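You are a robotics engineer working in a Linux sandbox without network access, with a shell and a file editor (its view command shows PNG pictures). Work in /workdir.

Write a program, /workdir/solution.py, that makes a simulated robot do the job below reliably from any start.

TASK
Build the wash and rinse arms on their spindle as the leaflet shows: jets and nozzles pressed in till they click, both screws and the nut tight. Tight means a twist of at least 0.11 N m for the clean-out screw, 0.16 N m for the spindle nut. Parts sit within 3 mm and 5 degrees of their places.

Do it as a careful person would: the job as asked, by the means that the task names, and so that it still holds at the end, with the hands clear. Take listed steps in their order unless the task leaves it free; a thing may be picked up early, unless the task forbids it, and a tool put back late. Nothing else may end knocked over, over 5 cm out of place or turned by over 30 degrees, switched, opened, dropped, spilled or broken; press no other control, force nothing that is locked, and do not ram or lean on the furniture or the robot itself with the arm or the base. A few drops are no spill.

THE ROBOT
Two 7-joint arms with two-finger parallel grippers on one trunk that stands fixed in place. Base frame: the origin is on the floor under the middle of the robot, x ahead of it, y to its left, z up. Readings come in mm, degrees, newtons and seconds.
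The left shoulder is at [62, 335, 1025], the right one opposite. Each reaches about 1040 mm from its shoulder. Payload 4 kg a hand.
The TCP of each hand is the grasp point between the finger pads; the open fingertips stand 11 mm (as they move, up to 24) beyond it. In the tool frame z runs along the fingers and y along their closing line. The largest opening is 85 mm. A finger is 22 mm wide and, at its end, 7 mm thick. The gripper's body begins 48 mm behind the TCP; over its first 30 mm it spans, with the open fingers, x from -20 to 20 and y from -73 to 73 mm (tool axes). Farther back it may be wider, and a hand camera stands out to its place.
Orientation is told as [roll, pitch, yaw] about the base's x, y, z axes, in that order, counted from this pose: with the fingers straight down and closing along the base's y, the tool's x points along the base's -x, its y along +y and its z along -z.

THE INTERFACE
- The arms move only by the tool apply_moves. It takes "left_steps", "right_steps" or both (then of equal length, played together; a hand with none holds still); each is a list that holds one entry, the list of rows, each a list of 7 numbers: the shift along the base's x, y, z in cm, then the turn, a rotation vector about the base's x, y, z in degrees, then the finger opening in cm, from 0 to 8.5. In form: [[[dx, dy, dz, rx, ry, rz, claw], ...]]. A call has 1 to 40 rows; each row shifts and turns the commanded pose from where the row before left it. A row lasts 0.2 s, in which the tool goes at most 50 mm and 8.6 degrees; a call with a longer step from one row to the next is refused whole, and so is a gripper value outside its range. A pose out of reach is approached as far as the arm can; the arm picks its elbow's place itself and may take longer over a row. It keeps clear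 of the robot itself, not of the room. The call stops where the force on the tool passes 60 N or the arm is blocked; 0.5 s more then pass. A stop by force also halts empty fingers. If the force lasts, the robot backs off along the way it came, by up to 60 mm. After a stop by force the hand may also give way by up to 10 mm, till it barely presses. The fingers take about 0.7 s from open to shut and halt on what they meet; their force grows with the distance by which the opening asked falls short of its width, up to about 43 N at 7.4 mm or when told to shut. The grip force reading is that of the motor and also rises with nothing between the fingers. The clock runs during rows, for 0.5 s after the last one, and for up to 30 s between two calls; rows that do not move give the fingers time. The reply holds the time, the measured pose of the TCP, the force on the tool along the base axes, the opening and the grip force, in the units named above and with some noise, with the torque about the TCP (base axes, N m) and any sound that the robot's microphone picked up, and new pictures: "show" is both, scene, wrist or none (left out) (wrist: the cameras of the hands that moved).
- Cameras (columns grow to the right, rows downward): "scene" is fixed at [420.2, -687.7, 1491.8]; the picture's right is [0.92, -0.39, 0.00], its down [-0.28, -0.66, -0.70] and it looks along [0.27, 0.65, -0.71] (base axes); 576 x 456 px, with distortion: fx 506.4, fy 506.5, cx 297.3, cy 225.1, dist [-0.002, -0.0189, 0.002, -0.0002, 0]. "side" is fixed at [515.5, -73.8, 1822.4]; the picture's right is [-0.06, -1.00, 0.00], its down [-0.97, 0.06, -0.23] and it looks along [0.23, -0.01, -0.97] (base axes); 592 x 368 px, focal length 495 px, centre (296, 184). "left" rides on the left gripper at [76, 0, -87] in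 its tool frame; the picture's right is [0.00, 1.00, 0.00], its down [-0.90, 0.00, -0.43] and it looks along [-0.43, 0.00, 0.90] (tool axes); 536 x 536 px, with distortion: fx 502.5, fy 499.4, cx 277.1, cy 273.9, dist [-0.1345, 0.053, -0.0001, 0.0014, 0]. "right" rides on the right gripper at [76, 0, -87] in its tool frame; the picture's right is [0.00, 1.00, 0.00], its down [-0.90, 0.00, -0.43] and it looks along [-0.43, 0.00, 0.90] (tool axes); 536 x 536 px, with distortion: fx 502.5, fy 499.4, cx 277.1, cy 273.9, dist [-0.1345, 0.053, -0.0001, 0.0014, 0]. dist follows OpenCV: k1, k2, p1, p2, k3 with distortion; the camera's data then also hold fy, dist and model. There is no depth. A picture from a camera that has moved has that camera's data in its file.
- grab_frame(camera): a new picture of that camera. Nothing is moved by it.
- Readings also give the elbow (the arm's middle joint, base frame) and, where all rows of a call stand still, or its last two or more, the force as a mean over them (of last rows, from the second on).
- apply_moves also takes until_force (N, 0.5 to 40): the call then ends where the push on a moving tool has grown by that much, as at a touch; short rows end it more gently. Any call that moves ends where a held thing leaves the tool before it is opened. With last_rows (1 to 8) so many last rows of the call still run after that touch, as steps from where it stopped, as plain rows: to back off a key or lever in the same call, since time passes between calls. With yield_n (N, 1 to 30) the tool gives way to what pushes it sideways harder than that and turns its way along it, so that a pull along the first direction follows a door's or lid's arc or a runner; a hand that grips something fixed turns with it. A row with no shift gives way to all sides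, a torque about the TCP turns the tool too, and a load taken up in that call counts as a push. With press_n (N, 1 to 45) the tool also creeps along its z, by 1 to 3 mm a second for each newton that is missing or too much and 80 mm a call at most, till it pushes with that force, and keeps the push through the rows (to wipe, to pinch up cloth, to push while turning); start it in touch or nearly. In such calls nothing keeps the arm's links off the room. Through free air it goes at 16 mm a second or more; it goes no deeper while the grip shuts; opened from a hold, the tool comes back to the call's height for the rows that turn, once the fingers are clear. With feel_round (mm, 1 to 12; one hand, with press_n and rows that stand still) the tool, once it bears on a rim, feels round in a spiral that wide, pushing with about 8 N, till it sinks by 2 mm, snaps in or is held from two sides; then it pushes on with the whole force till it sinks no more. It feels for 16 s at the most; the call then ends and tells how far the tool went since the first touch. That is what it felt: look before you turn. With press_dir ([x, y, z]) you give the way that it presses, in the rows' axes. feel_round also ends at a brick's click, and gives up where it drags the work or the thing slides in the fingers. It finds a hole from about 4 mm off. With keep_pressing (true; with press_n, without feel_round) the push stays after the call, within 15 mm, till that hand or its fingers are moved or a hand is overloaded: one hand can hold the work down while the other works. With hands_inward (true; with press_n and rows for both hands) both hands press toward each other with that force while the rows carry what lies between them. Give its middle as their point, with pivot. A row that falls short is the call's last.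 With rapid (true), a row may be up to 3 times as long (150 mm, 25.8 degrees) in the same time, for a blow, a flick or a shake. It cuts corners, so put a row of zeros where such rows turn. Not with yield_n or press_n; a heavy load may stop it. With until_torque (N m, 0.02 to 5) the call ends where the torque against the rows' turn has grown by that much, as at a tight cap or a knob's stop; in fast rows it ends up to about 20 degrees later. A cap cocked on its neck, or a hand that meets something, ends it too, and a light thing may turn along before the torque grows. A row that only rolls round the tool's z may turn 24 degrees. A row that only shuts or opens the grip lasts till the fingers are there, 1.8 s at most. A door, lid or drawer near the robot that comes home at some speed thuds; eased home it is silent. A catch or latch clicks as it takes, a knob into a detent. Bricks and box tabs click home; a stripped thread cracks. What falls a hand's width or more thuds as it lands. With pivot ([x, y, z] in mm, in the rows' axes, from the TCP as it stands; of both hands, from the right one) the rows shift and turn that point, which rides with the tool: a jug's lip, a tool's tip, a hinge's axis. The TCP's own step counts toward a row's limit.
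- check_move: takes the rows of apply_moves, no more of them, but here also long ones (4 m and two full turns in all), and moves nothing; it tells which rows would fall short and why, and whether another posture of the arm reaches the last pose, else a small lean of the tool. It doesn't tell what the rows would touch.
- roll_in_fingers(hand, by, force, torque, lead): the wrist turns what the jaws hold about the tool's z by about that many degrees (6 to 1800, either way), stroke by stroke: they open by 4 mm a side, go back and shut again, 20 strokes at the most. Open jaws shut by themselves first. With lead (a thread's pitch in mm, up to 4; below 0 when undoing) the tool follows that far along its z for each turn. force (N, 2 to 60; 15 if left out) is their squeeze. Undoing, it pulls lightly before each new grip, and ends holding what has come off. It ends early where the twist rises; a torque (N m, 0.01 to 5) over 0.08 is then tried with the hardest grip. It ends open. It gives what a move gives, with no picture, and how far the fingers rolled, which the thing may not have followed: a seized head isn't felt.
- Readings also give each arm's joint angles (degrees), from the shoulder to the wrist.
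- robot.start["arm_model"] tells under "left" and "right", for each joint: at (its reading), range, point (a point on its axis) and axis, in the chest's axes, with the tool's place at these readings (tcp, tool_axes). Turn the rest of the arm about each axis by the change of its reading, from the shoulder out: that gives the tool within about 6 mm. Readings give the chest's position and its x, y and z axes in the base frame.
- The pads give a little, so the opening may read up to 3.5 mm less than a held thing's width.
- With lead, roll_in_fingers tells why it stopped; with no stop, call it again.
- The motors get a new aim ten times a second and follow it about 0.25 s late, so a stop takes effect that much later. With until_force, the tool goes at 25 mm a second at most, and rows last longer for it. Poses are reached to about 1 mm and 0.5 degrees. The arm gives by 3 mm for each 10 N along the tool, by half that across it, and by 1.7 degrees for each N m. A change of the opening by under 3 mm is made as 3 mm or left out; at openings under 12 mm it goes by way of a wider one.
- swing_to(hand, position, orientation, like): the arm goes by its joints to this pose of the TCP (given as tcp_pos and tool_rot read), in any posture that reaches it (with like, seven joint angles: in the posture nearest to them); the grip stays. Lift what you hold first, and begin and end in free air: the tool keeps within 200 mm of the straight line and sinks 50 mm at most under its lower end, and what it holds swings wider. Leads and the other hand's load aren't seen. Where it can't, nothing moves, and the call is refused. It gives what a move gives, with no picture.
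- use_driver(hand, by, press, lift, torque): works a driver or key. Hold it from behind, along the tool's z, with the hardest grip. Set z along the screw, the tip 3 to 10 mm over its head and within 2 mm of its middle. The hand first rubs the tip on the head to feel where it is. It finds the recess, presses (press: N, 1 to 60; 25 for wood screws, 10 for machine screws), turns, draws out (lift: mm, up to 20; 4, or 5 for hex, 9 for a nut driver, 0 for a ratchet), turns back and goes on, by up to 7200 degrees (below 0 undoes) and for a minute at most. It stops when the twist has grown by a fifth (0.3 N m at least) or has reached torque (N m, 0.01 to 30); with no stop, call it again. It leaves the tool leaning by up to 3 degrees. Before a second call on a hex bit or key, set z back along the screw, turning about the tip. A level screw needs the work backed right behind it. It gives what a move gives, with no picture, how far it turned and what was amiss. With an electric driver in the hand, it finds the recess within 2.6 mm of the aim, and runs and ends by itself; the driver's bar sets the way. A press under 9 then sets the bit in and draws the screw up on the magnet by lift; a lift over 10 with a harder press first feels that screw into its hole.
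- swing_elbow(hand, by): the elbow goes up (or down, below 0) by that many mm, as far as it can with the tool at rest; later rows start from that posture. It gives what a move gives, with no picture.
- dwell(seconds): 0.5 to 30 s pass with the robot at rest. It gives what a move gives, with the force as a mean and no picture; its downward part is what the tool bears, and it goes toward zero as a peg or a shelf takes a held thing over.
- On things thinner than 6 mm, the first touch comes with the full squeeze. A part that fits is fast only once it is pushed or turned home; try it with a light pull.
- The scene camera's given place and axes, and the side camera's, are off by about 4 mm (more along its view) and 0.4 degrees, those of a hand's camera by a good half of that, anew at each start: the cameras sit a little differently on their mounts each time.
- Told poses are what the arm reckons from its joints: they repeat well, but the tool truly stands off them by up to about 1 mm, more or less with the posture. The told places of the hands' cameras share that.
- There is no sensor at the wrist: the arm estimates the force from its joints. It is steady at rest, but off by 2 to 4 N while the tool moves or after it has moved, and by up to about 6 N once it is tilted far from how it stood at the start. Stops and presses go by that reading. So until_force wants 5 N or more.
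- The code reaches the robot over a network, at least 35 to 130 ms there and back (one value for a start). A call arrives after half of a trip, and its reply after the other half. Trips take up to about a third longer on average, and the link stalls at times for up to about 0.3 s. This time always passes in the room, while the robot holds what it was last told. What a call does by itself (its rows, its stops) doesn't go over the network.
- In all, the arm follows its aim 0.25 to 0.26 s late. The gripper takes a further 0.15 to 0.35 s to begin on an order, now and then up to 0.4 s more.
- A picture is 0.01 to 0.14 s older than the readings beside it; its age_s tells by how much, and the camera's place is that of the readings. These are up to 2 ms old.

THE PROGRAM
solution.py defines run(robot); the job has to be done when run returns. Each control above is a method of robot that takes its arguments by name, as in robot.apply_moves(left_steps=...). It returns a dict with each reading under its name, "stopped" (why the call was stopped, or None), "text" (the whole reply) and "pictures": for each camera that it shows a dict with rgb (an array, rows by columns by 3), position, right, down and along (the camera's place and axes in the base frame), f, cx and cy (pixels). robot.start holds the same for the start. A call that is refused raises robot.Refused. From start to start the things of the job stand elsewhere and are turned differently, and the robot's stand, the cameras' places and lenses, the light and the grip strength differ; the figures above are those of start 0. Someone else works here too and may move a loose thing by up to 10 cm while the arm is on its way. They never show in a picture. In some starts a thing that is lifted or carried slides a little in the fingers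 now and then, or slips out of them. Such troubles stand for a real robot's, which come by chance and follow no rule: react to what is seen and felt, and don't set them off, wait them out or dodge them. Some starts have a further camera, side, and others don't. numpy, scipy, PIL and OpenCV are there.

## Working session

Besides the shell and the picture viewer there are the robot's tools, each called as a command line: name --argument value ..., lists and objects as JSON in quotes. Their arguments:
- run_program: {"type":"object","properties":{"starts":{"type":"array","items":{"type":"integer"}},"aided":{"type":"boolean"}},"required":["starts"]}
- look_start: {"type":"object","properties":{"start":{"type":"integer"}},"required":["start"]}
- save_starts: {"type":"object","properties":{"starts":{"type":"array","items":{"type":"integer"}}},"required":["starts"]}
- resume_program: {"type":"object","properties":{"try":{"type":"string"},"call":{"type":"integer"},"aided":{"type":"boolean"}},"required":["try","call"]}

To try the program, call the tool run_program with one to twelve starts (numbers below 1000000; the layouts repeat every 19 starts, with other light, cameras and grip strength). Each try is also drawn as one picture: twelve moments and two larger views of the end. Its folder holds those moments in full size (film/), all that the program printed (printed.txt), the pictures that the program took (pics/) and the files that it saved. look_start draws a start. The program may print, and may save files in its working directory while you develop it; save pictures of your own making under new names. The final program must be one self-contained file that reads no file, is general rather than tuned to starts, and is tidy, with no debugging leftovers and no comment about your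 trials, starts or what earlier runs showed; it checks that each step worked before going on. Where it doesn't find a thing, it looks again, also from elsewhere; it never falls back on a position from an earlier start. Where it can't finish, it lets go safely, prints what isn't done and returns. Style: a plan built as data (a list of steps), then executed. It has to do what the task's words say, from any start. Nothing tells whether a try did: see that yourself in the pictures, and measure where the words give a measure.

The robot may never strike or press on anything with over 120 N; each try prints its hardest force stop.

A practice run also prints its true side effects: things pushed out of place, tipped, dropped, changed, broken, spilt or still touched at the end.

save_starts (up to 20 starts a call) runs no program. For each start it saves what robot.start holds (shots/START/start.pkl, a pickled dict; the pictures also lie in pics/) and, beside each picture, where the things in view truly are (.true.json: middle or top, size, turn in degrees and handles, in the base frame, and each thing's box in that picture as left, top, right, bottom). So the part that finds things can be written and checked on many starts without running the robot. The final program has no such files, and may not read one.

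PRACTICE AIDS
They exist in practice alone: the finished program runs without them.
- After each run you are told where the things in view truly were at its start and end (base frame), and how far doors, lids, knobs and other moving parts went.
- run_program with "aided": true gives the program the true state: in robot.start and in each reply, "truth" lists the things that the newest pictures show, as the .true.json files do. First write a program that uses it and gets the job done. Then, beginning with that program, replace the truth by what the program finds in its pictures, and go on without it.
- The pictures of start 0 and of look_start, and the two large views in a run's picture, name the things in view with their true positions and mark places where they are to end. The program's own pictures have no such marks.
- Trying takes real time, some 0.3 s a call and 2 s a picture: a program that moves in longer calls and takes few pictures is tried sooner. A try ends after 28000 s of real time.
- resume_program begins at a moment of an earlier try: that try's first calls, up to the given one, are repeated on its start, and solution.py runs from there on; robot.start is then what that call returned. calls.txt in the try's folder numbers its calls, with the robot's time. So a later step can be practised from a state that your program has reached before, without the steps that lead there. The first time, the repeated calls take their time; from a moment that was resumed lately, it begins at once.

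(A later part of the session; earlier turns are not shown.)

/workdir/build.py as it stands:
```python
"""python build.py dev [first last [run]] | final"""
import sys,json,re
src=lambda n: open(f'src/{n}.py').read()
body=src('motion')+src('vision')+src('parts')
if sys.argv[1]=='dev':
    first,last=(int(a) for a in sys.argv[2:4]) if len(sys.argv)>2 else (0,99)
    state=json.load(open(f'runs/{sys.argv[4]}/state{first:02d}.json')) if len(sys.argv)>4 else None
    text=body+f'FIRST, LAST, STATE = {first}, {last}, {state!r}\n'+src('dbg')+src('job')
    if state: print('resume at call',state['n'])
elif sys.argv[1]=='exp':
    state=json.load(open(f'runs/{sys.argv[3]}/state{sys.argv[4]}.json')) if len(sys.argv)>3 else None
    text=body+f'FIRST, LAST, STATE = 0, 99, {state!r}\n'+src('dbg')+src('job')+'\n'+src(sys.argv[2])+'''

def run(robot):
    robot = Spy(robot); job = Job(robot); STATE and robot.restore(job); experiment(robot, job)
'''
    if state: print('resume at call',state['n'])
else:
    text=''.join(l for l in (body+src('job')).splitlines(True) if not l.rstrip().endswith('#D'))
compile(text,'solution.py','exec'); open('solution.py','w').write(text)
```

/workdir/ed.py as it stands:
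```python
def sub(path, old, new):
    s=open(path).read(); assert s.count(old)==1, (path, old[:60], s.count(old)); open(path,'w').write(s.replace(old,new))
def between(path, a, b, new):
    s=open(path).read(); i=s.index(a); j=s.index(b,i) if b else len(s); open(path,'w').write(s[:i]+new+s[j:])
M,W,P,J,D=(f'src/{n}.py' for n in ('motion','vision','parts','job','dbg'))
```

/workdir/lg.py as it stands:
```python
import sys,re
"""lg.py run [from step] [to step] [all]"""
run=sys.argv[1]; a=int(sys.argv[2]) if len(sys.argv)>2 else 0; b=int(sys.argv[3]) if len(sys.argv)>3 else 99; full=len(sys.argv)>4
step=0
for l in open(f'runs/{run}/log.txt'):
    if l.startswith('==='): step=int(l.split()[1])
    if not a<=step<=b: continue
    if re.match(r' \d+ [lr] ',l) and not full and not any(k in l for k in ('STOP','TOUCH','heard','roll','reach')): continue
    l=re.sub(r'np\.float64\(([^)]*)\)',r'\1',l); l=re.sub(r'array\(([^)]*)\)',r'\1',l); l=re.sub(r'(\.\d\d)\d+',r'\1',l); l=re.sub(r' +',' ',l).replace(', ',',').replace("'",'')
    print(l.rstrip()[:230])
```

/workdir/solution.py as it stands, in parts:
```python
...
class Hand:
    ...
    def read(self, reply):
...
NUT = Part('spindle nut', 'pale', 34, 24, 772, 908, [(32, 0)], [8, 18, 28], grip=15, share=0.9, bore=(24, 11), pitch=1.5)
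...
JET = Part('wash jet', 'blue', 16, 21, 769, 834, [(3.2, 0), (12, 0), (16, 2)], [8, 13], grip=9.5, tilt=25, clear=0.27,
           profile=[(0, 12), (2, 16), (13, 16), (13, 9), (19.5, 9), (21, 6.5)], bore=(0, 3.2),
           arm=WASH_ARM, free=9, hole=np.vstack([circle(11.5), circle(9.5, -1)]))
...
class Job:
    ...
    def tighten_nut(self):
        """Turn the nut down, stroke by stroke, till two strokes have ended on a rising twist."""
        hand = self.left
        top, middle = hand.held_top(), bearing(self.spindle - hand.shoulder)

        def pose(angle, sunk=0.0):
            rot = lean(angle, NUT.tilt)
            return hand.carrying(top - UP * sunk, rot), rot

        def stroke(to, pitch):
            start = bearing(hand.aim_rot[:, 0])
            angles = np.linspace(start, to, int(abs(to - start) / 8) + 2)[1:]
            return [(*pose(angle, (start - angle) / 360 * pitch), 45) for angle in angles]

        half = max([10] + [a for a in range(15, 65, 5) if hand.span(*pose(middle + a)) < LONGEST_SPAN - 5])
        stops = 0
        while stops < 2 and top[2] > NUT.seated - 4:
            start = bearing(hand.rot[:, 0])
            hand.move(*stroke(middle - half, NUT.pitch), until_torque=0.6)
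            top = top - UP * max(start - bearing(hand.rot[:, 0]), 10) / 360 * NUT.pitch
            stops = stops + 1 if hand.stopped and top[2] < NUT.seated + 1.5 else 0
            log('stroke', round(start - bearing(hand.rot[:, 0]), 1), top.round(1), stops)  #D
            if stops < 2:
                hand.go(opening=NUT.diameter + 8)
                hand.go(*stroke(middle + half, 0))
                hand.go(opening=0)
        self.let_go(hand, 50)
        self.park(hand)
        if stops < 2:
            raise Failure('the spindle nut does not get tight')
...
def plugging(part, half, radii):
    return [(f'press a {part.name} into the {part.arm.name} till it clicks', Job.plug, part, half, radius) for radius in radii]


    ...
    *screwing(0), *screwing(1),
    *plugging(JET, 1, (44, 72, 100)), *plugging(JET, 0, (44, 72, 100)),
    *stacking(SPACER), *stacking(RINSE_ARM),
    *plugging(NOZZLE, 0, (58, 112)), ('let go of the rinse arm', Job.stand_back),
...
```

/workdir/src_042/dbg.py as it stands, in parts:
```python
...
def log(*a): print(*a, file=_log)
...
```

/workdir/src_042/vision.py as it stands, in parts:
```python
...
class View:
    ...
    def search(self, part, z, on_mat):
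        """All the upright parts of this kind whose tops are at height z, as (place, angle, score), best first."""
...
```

```bash
cd /workdir && grep -h "heard" runs/045*/log.txt | sed -E 's/.*(heard[^|]*).*/\1/' | sed -E 's/[0-9.]+//g' | cut -c1-110 | sort | uniq -c | sort -rn | head; for r in runs/045*; do echo "$r nut: $(grep '^stroke' $r/log.txt | wc -l) strokes; last: $(grep '^stroke' $r/log.txt | tail -3 | awk '{printf "%s ", $2}') $(grep '^stroke' $r/log.txt | tail -1 | cut -d']' -f1 | awk '{print $NF}') screws $(grep ^SCREW $r/log.txt | awk '{printf "%s ", $2}')"; done; python lg.py 045_start316 32 32 | tail -8; python - <<'E'
import glob,re
for f in sorted(glob.glob('runs/045*/log.txt')):
    step=None
    L=[]
    for l in open(f):
        if l.startswith('==='): step=int(l.split()[1])
        if l.startswith('entered') and 12<=step<18: L.append(l.split()[1])
        if l.startswith('felt') and 12<=step<18: L[-1]+='>'+l.split()[1]
    print(f[5:17],L)
E
```

```text
     95 heard: snap 
      3 heard: snap STOP hand): the arm was blocked; the commanded pose is 
      2 heard: snap STOP  or is held from two sides; the commanded pose is 
      1 heard: thud STOP e held thing left the tool; the commanded pose is 
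runs/045_start300 nut: 26 strokes; last: 90.2 61.3 17.8  908.9 screws 1087.0 1040.0 
runs/045_start306 nut: 22 strokes; last: 109.7 73.7 31.7  907.8 screws 1054.0 1053.0 
runs/045_start312 nut: 23 strokes; last: 109.2 31.8 33.4  907.8 screws 1041.0 1081.0 
runs/045_start313 nut: 41 strokes; last: 80.0 13.2 18.1  904.6 screws 1081.0 1081.0 
runs/045_start314 nut: 24 strokes; last: 99.3 2.4 16.6  908.5 screws 1054.0 1053.0 
runs/045_start315 nut: 29 strokes; last: 80.1 44.8 40.5  908.2 screws 1053.0 1054.0 
runs/045_start316 nut: 25 strokes; last: 119.1 27.2 26.6  905.8 screws 1054.0 1053.0 
runs/045_start317 nut: 26 strokes; last: 89.8 59.8 34.6  907.8 screws 1081.0 1081.0 
runs/045_start318 nut: 24 strokes; last: 99.6 37.2 15.6  907.9 screws 1054.0 1054.0 
runs/045_start319 nut: 28 strokes; last: 89.8 15.2 34.0  907.6 screws 1040.0 1083.0 
 773 l 15 {until_torque: 0.6} [710.6,-54.2,917.5] [0.2,35.1,-178.1] F[1.0,3.3,-1.0] Tz-0.38 w33.5 t1361.2/2555 STOP e grew by the amount asked; the commanded pose is
stroke 27.1 [715.7 -54.5 907. ] 1
stroke 118.5 [715.7 -54.5 906.5] 0
stroke 119.1 [715.7 -54.5 906. ] 0
 785 l 15 {until_torque: 0.6} [709.8,-54.4,915.9] [0.2,35.2,-178.4] F[-1.9,2.6,0.2] Tz-0.36 w33.5 t1390.8/2625 STOP e grew by the amount asked; the commanded pose is
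stroke 27.2 [715.7 -54.5 905.9] 1
 789 l 16 {until_torque: 0.6} [708.1,-54.7,915.7] [0.1,35.2,-176.8] F[-1.5,1.6,-1.0] Tz-0.21 w33.5 t1397.0/2641 STOP e grew by the amount asked; the commanded pose is
stroke 26.6 [715.7 -54.5 905.8] 2
045_start300 ['1.4', '-0.1', '0.9', '2.1', '0.2', '0.6']
045_start306 ['2.4', '0.9', '1.1', '2.3', '2.1', '-0.2']
045_start312 ['2.3', '5.8>0.9', '4.3>-0.8', '1.8', '0.8', '6.0>0.8']
045_start313 ['3.0', '5.3>-1.1', '4.2>-0.7', '1.8', '5.8>-0.8', '0.2']
045_start314 ['2.4', '0.2', '-0.3', '1.9', '2.0', '0.5']
045_start315 ['2.0', '1.1', '1.2', '2.2', '0.1', '-0.5']
045_start316 ['1.4', '-0.2', '-0.9', '1.9', '1.0', '-0.4']
045_start317 ['2.5', '-0.2', '5.6>0.6', '1.9', '6.0>1.0', '6.1>1.1']
045_start318 ['1.7', '-0.0', '-0.8', '2.1', '1.2', '0.5']
045_start319 ['1.5', '0.3', '-0.6', '1.9', '1.4', '0.9']
```

```bash
cd /workdir && python lg.py 045_start300 4 4 | cut -c1-170 | head -70
```

```text
=== 4 slide the bearing bush down the spindle call 43 t=63.9
find bearing bush [([623.2,310.2],0,0.62)]
near [623.26 310.82 782. ] 0.0 0.65 0.7
 TRUE bearing bush [623.0,311.0,765.0] -88.0 0 [748.0,782.0]
 53 l 6 [616.5,310.3,834.4] [0.1,34.9,180.0] F[1.0,0.1,-0.2] Tz0.14 w0.0 t77.0/81 STOP e held thing left the tool; the commanded pose is
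TROUBLE the bearing bush has slipped out of the fingers
locate bearing bush [633. 317. 758.] [624.4 312.6 764.3] [ 0.01 0.08 -1. ] 0.49
 TRUE bearing bush [623.0,311.0,765.0] -86.0 0 [748.0,782.0]
near [623.94 311.01 782. ] 0.0 0.63 0.8
 TRUE bearing bush [623.0,311.0,765.0] -86.0 0 [748.0,782.0]
 74 l 6 [617.8,311.0,834.2] [-0.1,35.1,179.8] F[1.1,0.7,-0.5] Tz0.25 w0.0 t104.7/112 STOP e held thing left the tool; the commanded pose is
TROUBLE the bearing bush has slipped out of the fingers
locate bearing bush [628. 318. 758.] [623. 312.4 764.9] [ 0.01 0.07 -1. ] 0.49
 TRUE bearing bush [622.0,311.0,765.0] -80.0 0 [748.0,782.0]
near [622.47 311.28 782. ] 0.0 0.64 0.8
 TRUE bearing bush [622.0,311.0,765.0] -80.0 0 [748.0,782.0]
slid [-0.3 -0.1 1. ] 0.03
held bearing bush shift [0.26 0.29 0. ] 0.58 [623.1 311.7 826.9]
 TRUE bearing bush [622.0,312.0,810.0] -80.0 0 [793.0,827.0]
slid [0.5 0.1 2.8] 0.03
held bearing bush shift [-0.56 -0.14 0. ] 0.59 [764.8 -54.4 945.1]
 TRUE bearing bush [765.0,-54.0,928.0] -109.0 0 [911.0,945.0]
spindle [764.9 -54.4 786. ] 80.7 0.53 [764.91 -54.35 900. ] 0.46
lowered 0.3
```

```bash
cd /workdir && for r in 313 316 314; do echo "== $r"; python lg.py 045_start$r 31 32 all | grep -E "until_torque|^stroke|nut entered" | awk '/until_torque/{match($0,/Tz[-0-9.]+ w[0-9.]+/); t=substr($0,RSTART,RLENGTH); s=($0~/STOP/)?"S":"-"; match($0,/F\[[^]]*\]/); f=substr($0,RSTART,RLENGTH)} /^stroke/{printf "%s%s %s | ", $2, s, t} /nut entered/{print}'; echo; done; python lg.py 045_start313 32 32 all | tail -22 | cut -c1-170
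```

```text
== 313
nut entered 9.0
39.6- Tz0.03 w33.6 | 80.2- Tz-0.05 w33.6 | 80.1- Tz-0.09 w33.6 | 80.6- Tz-0.25 w34.0 | 79.9- Tz-0.21 w33.2 | 80.7- Tz0.0 w33.6 | 80.6- Tz-0.17 w33.6 | 80.4- Tz-0.19 w33.6 | 80.4- Tz-0.27 w34.0 | 80.1- Tz-0.29 w33.2 | 80.4- Tz0.02 w34.0 | 80.0- Tz-0.06 w33.6 | 80.4- Tz-0.01 w34.0 | 80.2- Tz-0.15 w33.6 | 80.4- Tz-0.28 w33.6 | 80.5- Tz-0.13 w34.0 | 80.3- Tz-0.05 w33.2 | 80.1- Tz-0.08 w34.0 | 80.3- Tz-0.19 w33.6 | 80.3- Tz-0.14 w33.6 | 80.6- Tz-0.07 w33.6 | 80.0- Tz-0.16 w33.6 | 80.0- Tz-0.07 w34.0 | 79.9- Tz0.02 w33.2 | 80.0- Tz0.03 w33.6 | 80.5- Tz-0.06 w33.6 | 80.2- Tz-0.26 w33.6 | 79.6- Tz-0.09 w33.2 | 80.0- Tz0.06 w33.2 | 40.1S Tz-0.17 w34.0 | 79.5- Tz-0.01 w33.2 | 79.3- Tz0.14 w33.2 | 39.1S Tz-0.34 w33.6 | 79.7- Tz0.01 w33.2 | 19.4S Tz-0.2 w34.0 | 79.6- Tz0.08 w33.2 | 79.3- Tz-0.1 w33.2 | 79.4- Tz0.13 w33.2 | 80.0- Tz0.18 w33.2 | 13.2S Tz-0.11 w33.2 | 18.1S Tz-0.11 w33.6 | 
== 316
nut entered 8.8
59.8- Tz-0.04 w33.5 | 120.5- Tz-0.03 w33.5 | 119.9- Tz0.37 w33.3 | 120.1- Tz-0.1 w34.1 | 119.9- Tz0.19 w33.5 | 119.7- Tz0.13 w33.3 | 120.6- Tz-0.06 w34.1 | 120.0- Tz-0.06 w33.5 | 120.2- Tz-0.1 w33.5 | 120.1- Tz-0.04 w34.1 | 120.3- Tz-0.07 w33.5 | 120.1- Tz-0.1 w33.5 | 119.8- Tz0.0 w34.1 | 120.1- Tz-0.04 w33.3 | 120.3- Tz-0.06 w33.5 | 120.4- Tz-0.06 w34.1 | 120.1- Tz-0.15 w33.3 | 120.4- Tz-0.12 w33.5 | 118.9- Tz0.5 w33.5 | 118.5- Tz0.61 w33.5 | 27.1S Tz-0.38 w33.5 | 118.5- Tz0.4 w33.5 | 119.1- Tz0.55 w33.5 | 27.2S Tz-0.36 w33.5 | 26.6S Tz-0.21 w33.5 | 
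== 314
nut entered 9.5
49.4- Tz0.1 w34.0 | 100.4- Tz0.19 w33.2 | 99.7- Tz0.13 w34.0 | 100.1- Tz0.31 w33.2 | 99.9- Tz0.25 w33.6 | 99.9- Tz0.14 w33.6 | 99.8- Tz0.23 w34.0 | 100.6- Tz0.15 w33.6 | 100.0- Tz0.13 w33.6 | 99.9- Tz0.13 w33.6 | 100.3- Tz0.01 w33.6 | 99.8- Tz0.17 w33.6 | 99.7- Tz0.42 w33.6 | 100.4- Tz0.25 w33.6 | 100.0- Tz0.18 w33.2 | 99.9- Tz0.31 w34.0 | 99.6- Tz0.11 w33.2 | 100.3- Tz0.26 w34.0 | 100.4- Tz0.23 w33.2 | 100.0- Tz0.21 w34.0 | 99.8- Tz0.52 w33.2 | 99.3- Tz0.42 w33.6 | 2.4S Tz0.06 w33.6 | 16.6S Tz-0.18 w33.2 | 
 817 l 10 [763.6,-78.3,915.9] [-0.3,34.8,-170.3] F[-0.1,-0.2,-0.2] Tz0.08 w42.8 t1459.6/2623
 818 l 1 [763.3,-77.0,916.2] [-0.4,34.8,-170.3] F[-2.1,1.7,0.3] Tz0.11 w33.6 t1460.8/2625
 819 l 10 {until_torque: 0.6} [766.8,-70.7,916.3] [0.2,35.2,110.3] F[-0.4,-2.5,3.0] Tz0.13 w33.2 t1464.7/2640
stroke 79.4 [769.9 -76.1 905.1] 0
 820 l 1 [767.6,-69.7,915.6] [0.2,35.2,109.8] F[1.3,-1.4,0.7] Tz-0.1 w42.8 t1465.8/2643
 821 l 10 [763.2,-77.6,915.8] [0.3,34.9,-169.9] F[-1.1,-0.8,0.6] Tz0.04 w42.8 t1468.4/2645
 822 l 1 [763.2,-77.1,915.9] [0.1,34.9,-170.0] F[-2.1,1.3,1.1] Tz0.08 w33.6 t1470.3/2649
 823 l 11 {until_torque: 0.6} [767.0,-70.2,915.9] [0.2,35.0,110.0] F[0.0,-2.2,2.2] Tz0.18 w33.2 t1474.7/2665
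stroke 80.0 [769.9 -76.1 904.8] 0
 824 l 1 [768.1,-69.8,915.3] [0.2,35.0,110.0] F[1.6,-2.5,-0.3] Tz-0.09 w42.8 t1475.8/2667
 825 l 10 [763.5,-77.2,915.8] [-0.2,34.8,-170.1] F[-1.3,-0.7,0.1] Tz-0.11 w42.8 t1478.5/2670
 826 l 1 [763.4,-76.9,914.5] [-0.2,34.9,-170.6] F[-3.0,-0.8,0.5] Tz-0.12 w33.6 t1479.7/2672
 827 l 10 {until_torque: 0.6} [765.3,-75.7,914.8] [-0.3,35.1,176.2] F[0.0,0.2,0.5] Tz-0.11 w33.2 t1480.9/2677 STOP e grew by the amount asked; the commanded pose is
stroke 13.2 [769.9 -76.1 904.7] 1
 828 l 1 [765.4,-75.7,915.1] [-0.2,35.2,176.2] F[1.5,-0.6,0.3] Tz0.04 w42.8 t1481.9/2679
 829 l 2 [763.9,-77.6,915.6] [0.2,35.2,-169.9] F[-0.5,-1.0,1.1] Tz0.0 w42.8 t1482.9/2680
 830 l 1 [763.6,-76.9,915.5] [0.1,35.2,-170.0] F[-2.0,0.1,1.0] Tz0.09 w33.6 t1484.2/2683
 831 l 11 {until_torque: 0.6} [765.2,-75.5,915.4] [-0.2,35.3,171.9] F[1.3,-1.9,1.2] Tz-0.11 w33.6 t1485.8/2689 STOP e grew by the amount asked; the commanded pose is
stroke 18.1 [769.9 -76.1 904.6] 2
 832 l 1 [764.2,-75.1,915.6] [-0.1,35.3,172.5] F[0.1,-2.4,0.1] Tz0.09 w44.1 t1487.0/2691
 833 l 4 [764.2,-75.1,965.4] [-0.1,35.2,172.5] F[-0.7,-0.4,0.6] Tz-0.07 w44.1 t1488.4/2692
 834 l 11 [589.8,245.2,1050.3] [0.4,35.2,-179.6] F[1.6,-1.1,1.3] Tz0.01 w84.7 t1491.3/2694
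```

```bash
cd /workdir && python - <<'E'
import glob,re
for f in sorted(glob.glob('runs/0*/log.txt')):
    if not re.search(r'runs/(024|030|042|045)',f): continue
    cum=0;S=[];stop=False;ent=None;tz=[]
    for l in open(f):
        if l.startswith('nut entered'): ent=l.split()[2]
        if 'until_torque' in l: stop='STOP' in l; t=float(re.search(r'Tz(\S+)',l)[1])
        if l.startswith('stroke'):
            cum+=float(l.split()[1]); z=float(l.split(']')[0].split()[-1])
            if stop: S.append(f'{cum:.0f}@{z}')
            elif cum>1750: S.append(f'({t})')
    if cum: print(f[5:17],ent,' '.join(S))
E
```

```text
024_start100 8.9 (-0.02) (-0.06) (0.28) (0.09) 2181@907.8 2212@907.7
024_start101 9.1 (-0.03) (0.0) (-0.02) 2183@908.0 2205@907.9
024_start103 9.0 (-0.03) (-0.09) (-0.05) (0.13) 2177@907.9 2209@907.8
030_start300 10.1 (0.08) (0.07) (-0.05) (0.0) (0.24) 2180@909.0 (0.24) 2303@908.5 2319@908.4
030_start301 9.1 661@914.4 (0.17) (0.25) (0.33) (0.04) 2154@908.2 2220@907.9
030_start302 9.0 (-0.19) (0.05) (-0.02) (-0.08) (0.04) 2161@908.0 2192@907.9
030_start303 9.4 (0.12) (0.18) (0.33) (0.12) 2200@908.3 2212@908.2
030_start304 9.0 (-0.24) (-0.33) (-0.16) (0.09) 2175@907.9 2202@907.8
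042_start305 9.3 (0.08) (-0.03) (0.05) (0.03) (-0.05) 2169@908.3 2184@908.2
042_start307 9.2 (0.33) (0.23) (0.14) (0.17) (0.12) 2172@908.2 (0.21) 2293@907.7 2315@907.6
042_start308 8.6 (-0.22) (-0.18) (-0.01) 2172@907.6 2194@907.5
042_start309 9.3 (-0.12) (-0.14) (-0.09) (0.2) 2183@908.2 2193@908.2
042_start310 9.6 (-0.12) (-0.24) (0.0) (0.46) 2244@908.2 2268@908.1
042_start311 8.7 (0.23) (0.25) (0.21) (0.44) 2184@907.6 2199@907.5
045_start300 10.1 (0.04) (0.14) (0.06) (-0.02) (-0.03) 2180@909.0 2198@908.9
045_start306 9.2 (0.05) (0.37) (0.23) (0.46) 2220@907.9 2252@907.8
045_start312 9.5 (0.06) (0.19) (0.18) (0.29) (0.39) 2288@908.0 2321@907.8
045_start313 9.0 (-0.07) (0.02) (0.03) (-0.06) (-0.26) (-0.09) (0.06) 2326@907.3 (-0.01) (0.14) 2524@906.5 (0.01) 2623@906.1 (0.08) (-0.1) (0.13) (0.18) 2955@904.7 2973@904.6
045_start314 9.5 (0.23) (0.21) (0.52) (0.42) 2152@908.5 2168@908.5
045_start315 9.4 (-0.04) (0.07) (-0.03) (-0.08) (-0.05) 2166@908.4 2207@908.2
045_start316 8.8 (-0.06) (-0.15) (-0.12) (0.5) (0.61) 2367@907.0 (0.4) (0.55) 2632@905.9 2658@905.8
045_start317 9.0 (0.06) (0.11) (0.16) (0.05) (-0.08) 2176@908.0 2211@907.8
045_start318 9.1 (-0.17) (-0.11) (0.13) (-0.06) (0.21) 2187@908.0 2203@907.9
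045_start319 9.2 (-0.24) (-0.08) (-0.13) (0.04) (-0.07) 2177@908.2 (0.33) 2282@907.7 2316@907.6
```

```bash
cd /workdir && cp -r src src_045 && python - <<'E'
from ed import *
sub(J,'''until_torque=0.6)
''','''until_torque=0.6 if top[2] > NUT.seated - 0.3 else 0.4)
''')
sub(J,'''            stops = stops + 1 if hand.stopped and top[2] < NUT.seated + 1.5 else 0
''','''            if hand.stopped and top[2] < NUT.seated + NUT.pitch:
                stops += 1
''')
sub(J,'''"""Turn the nut down, stroke by stroke, till two strokes have ended on a rising twist."""''','''"""Turn the nut down, stroke by stroke, till two strokes in its last turn have ended on a rising twist."""''')
sub(J,'''    *plugging(JET, 1, (44, 72, 100)), *plugging(JET, 0, (44, 72, 100)),
''','''    *plugging(JET, 1, (72, 100)), *plugging(JET, 0, (44, 72, 100)),
    *plugging(JET, 1, (44,)),       # last, to rock the arm level again after the pushes on its other half
''')
E
python build.py final && python -m pyflakes solution.py 2>&1 | head; python - <<'E'
import re
s=open('/workdir/solution.py').read()
for n in sorted(set(re.findall(r'def (\w+)',s))|set(re.findall(r'^([A-Z_]+) =',s,re.M))|set(re.findall(r'self\.(\w+)',s))):
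    if len(re.findall(r'\b'+n+r'\b',s))<2: print('unused',n)
print(len(s.splitlines()),'lines; longest',max(map(len,s.splitlines())))
E
python build.py dev
```

```text
python3.13: No module named pyflakes
unused __dict__
unused run
1320 lines; longest 152
```

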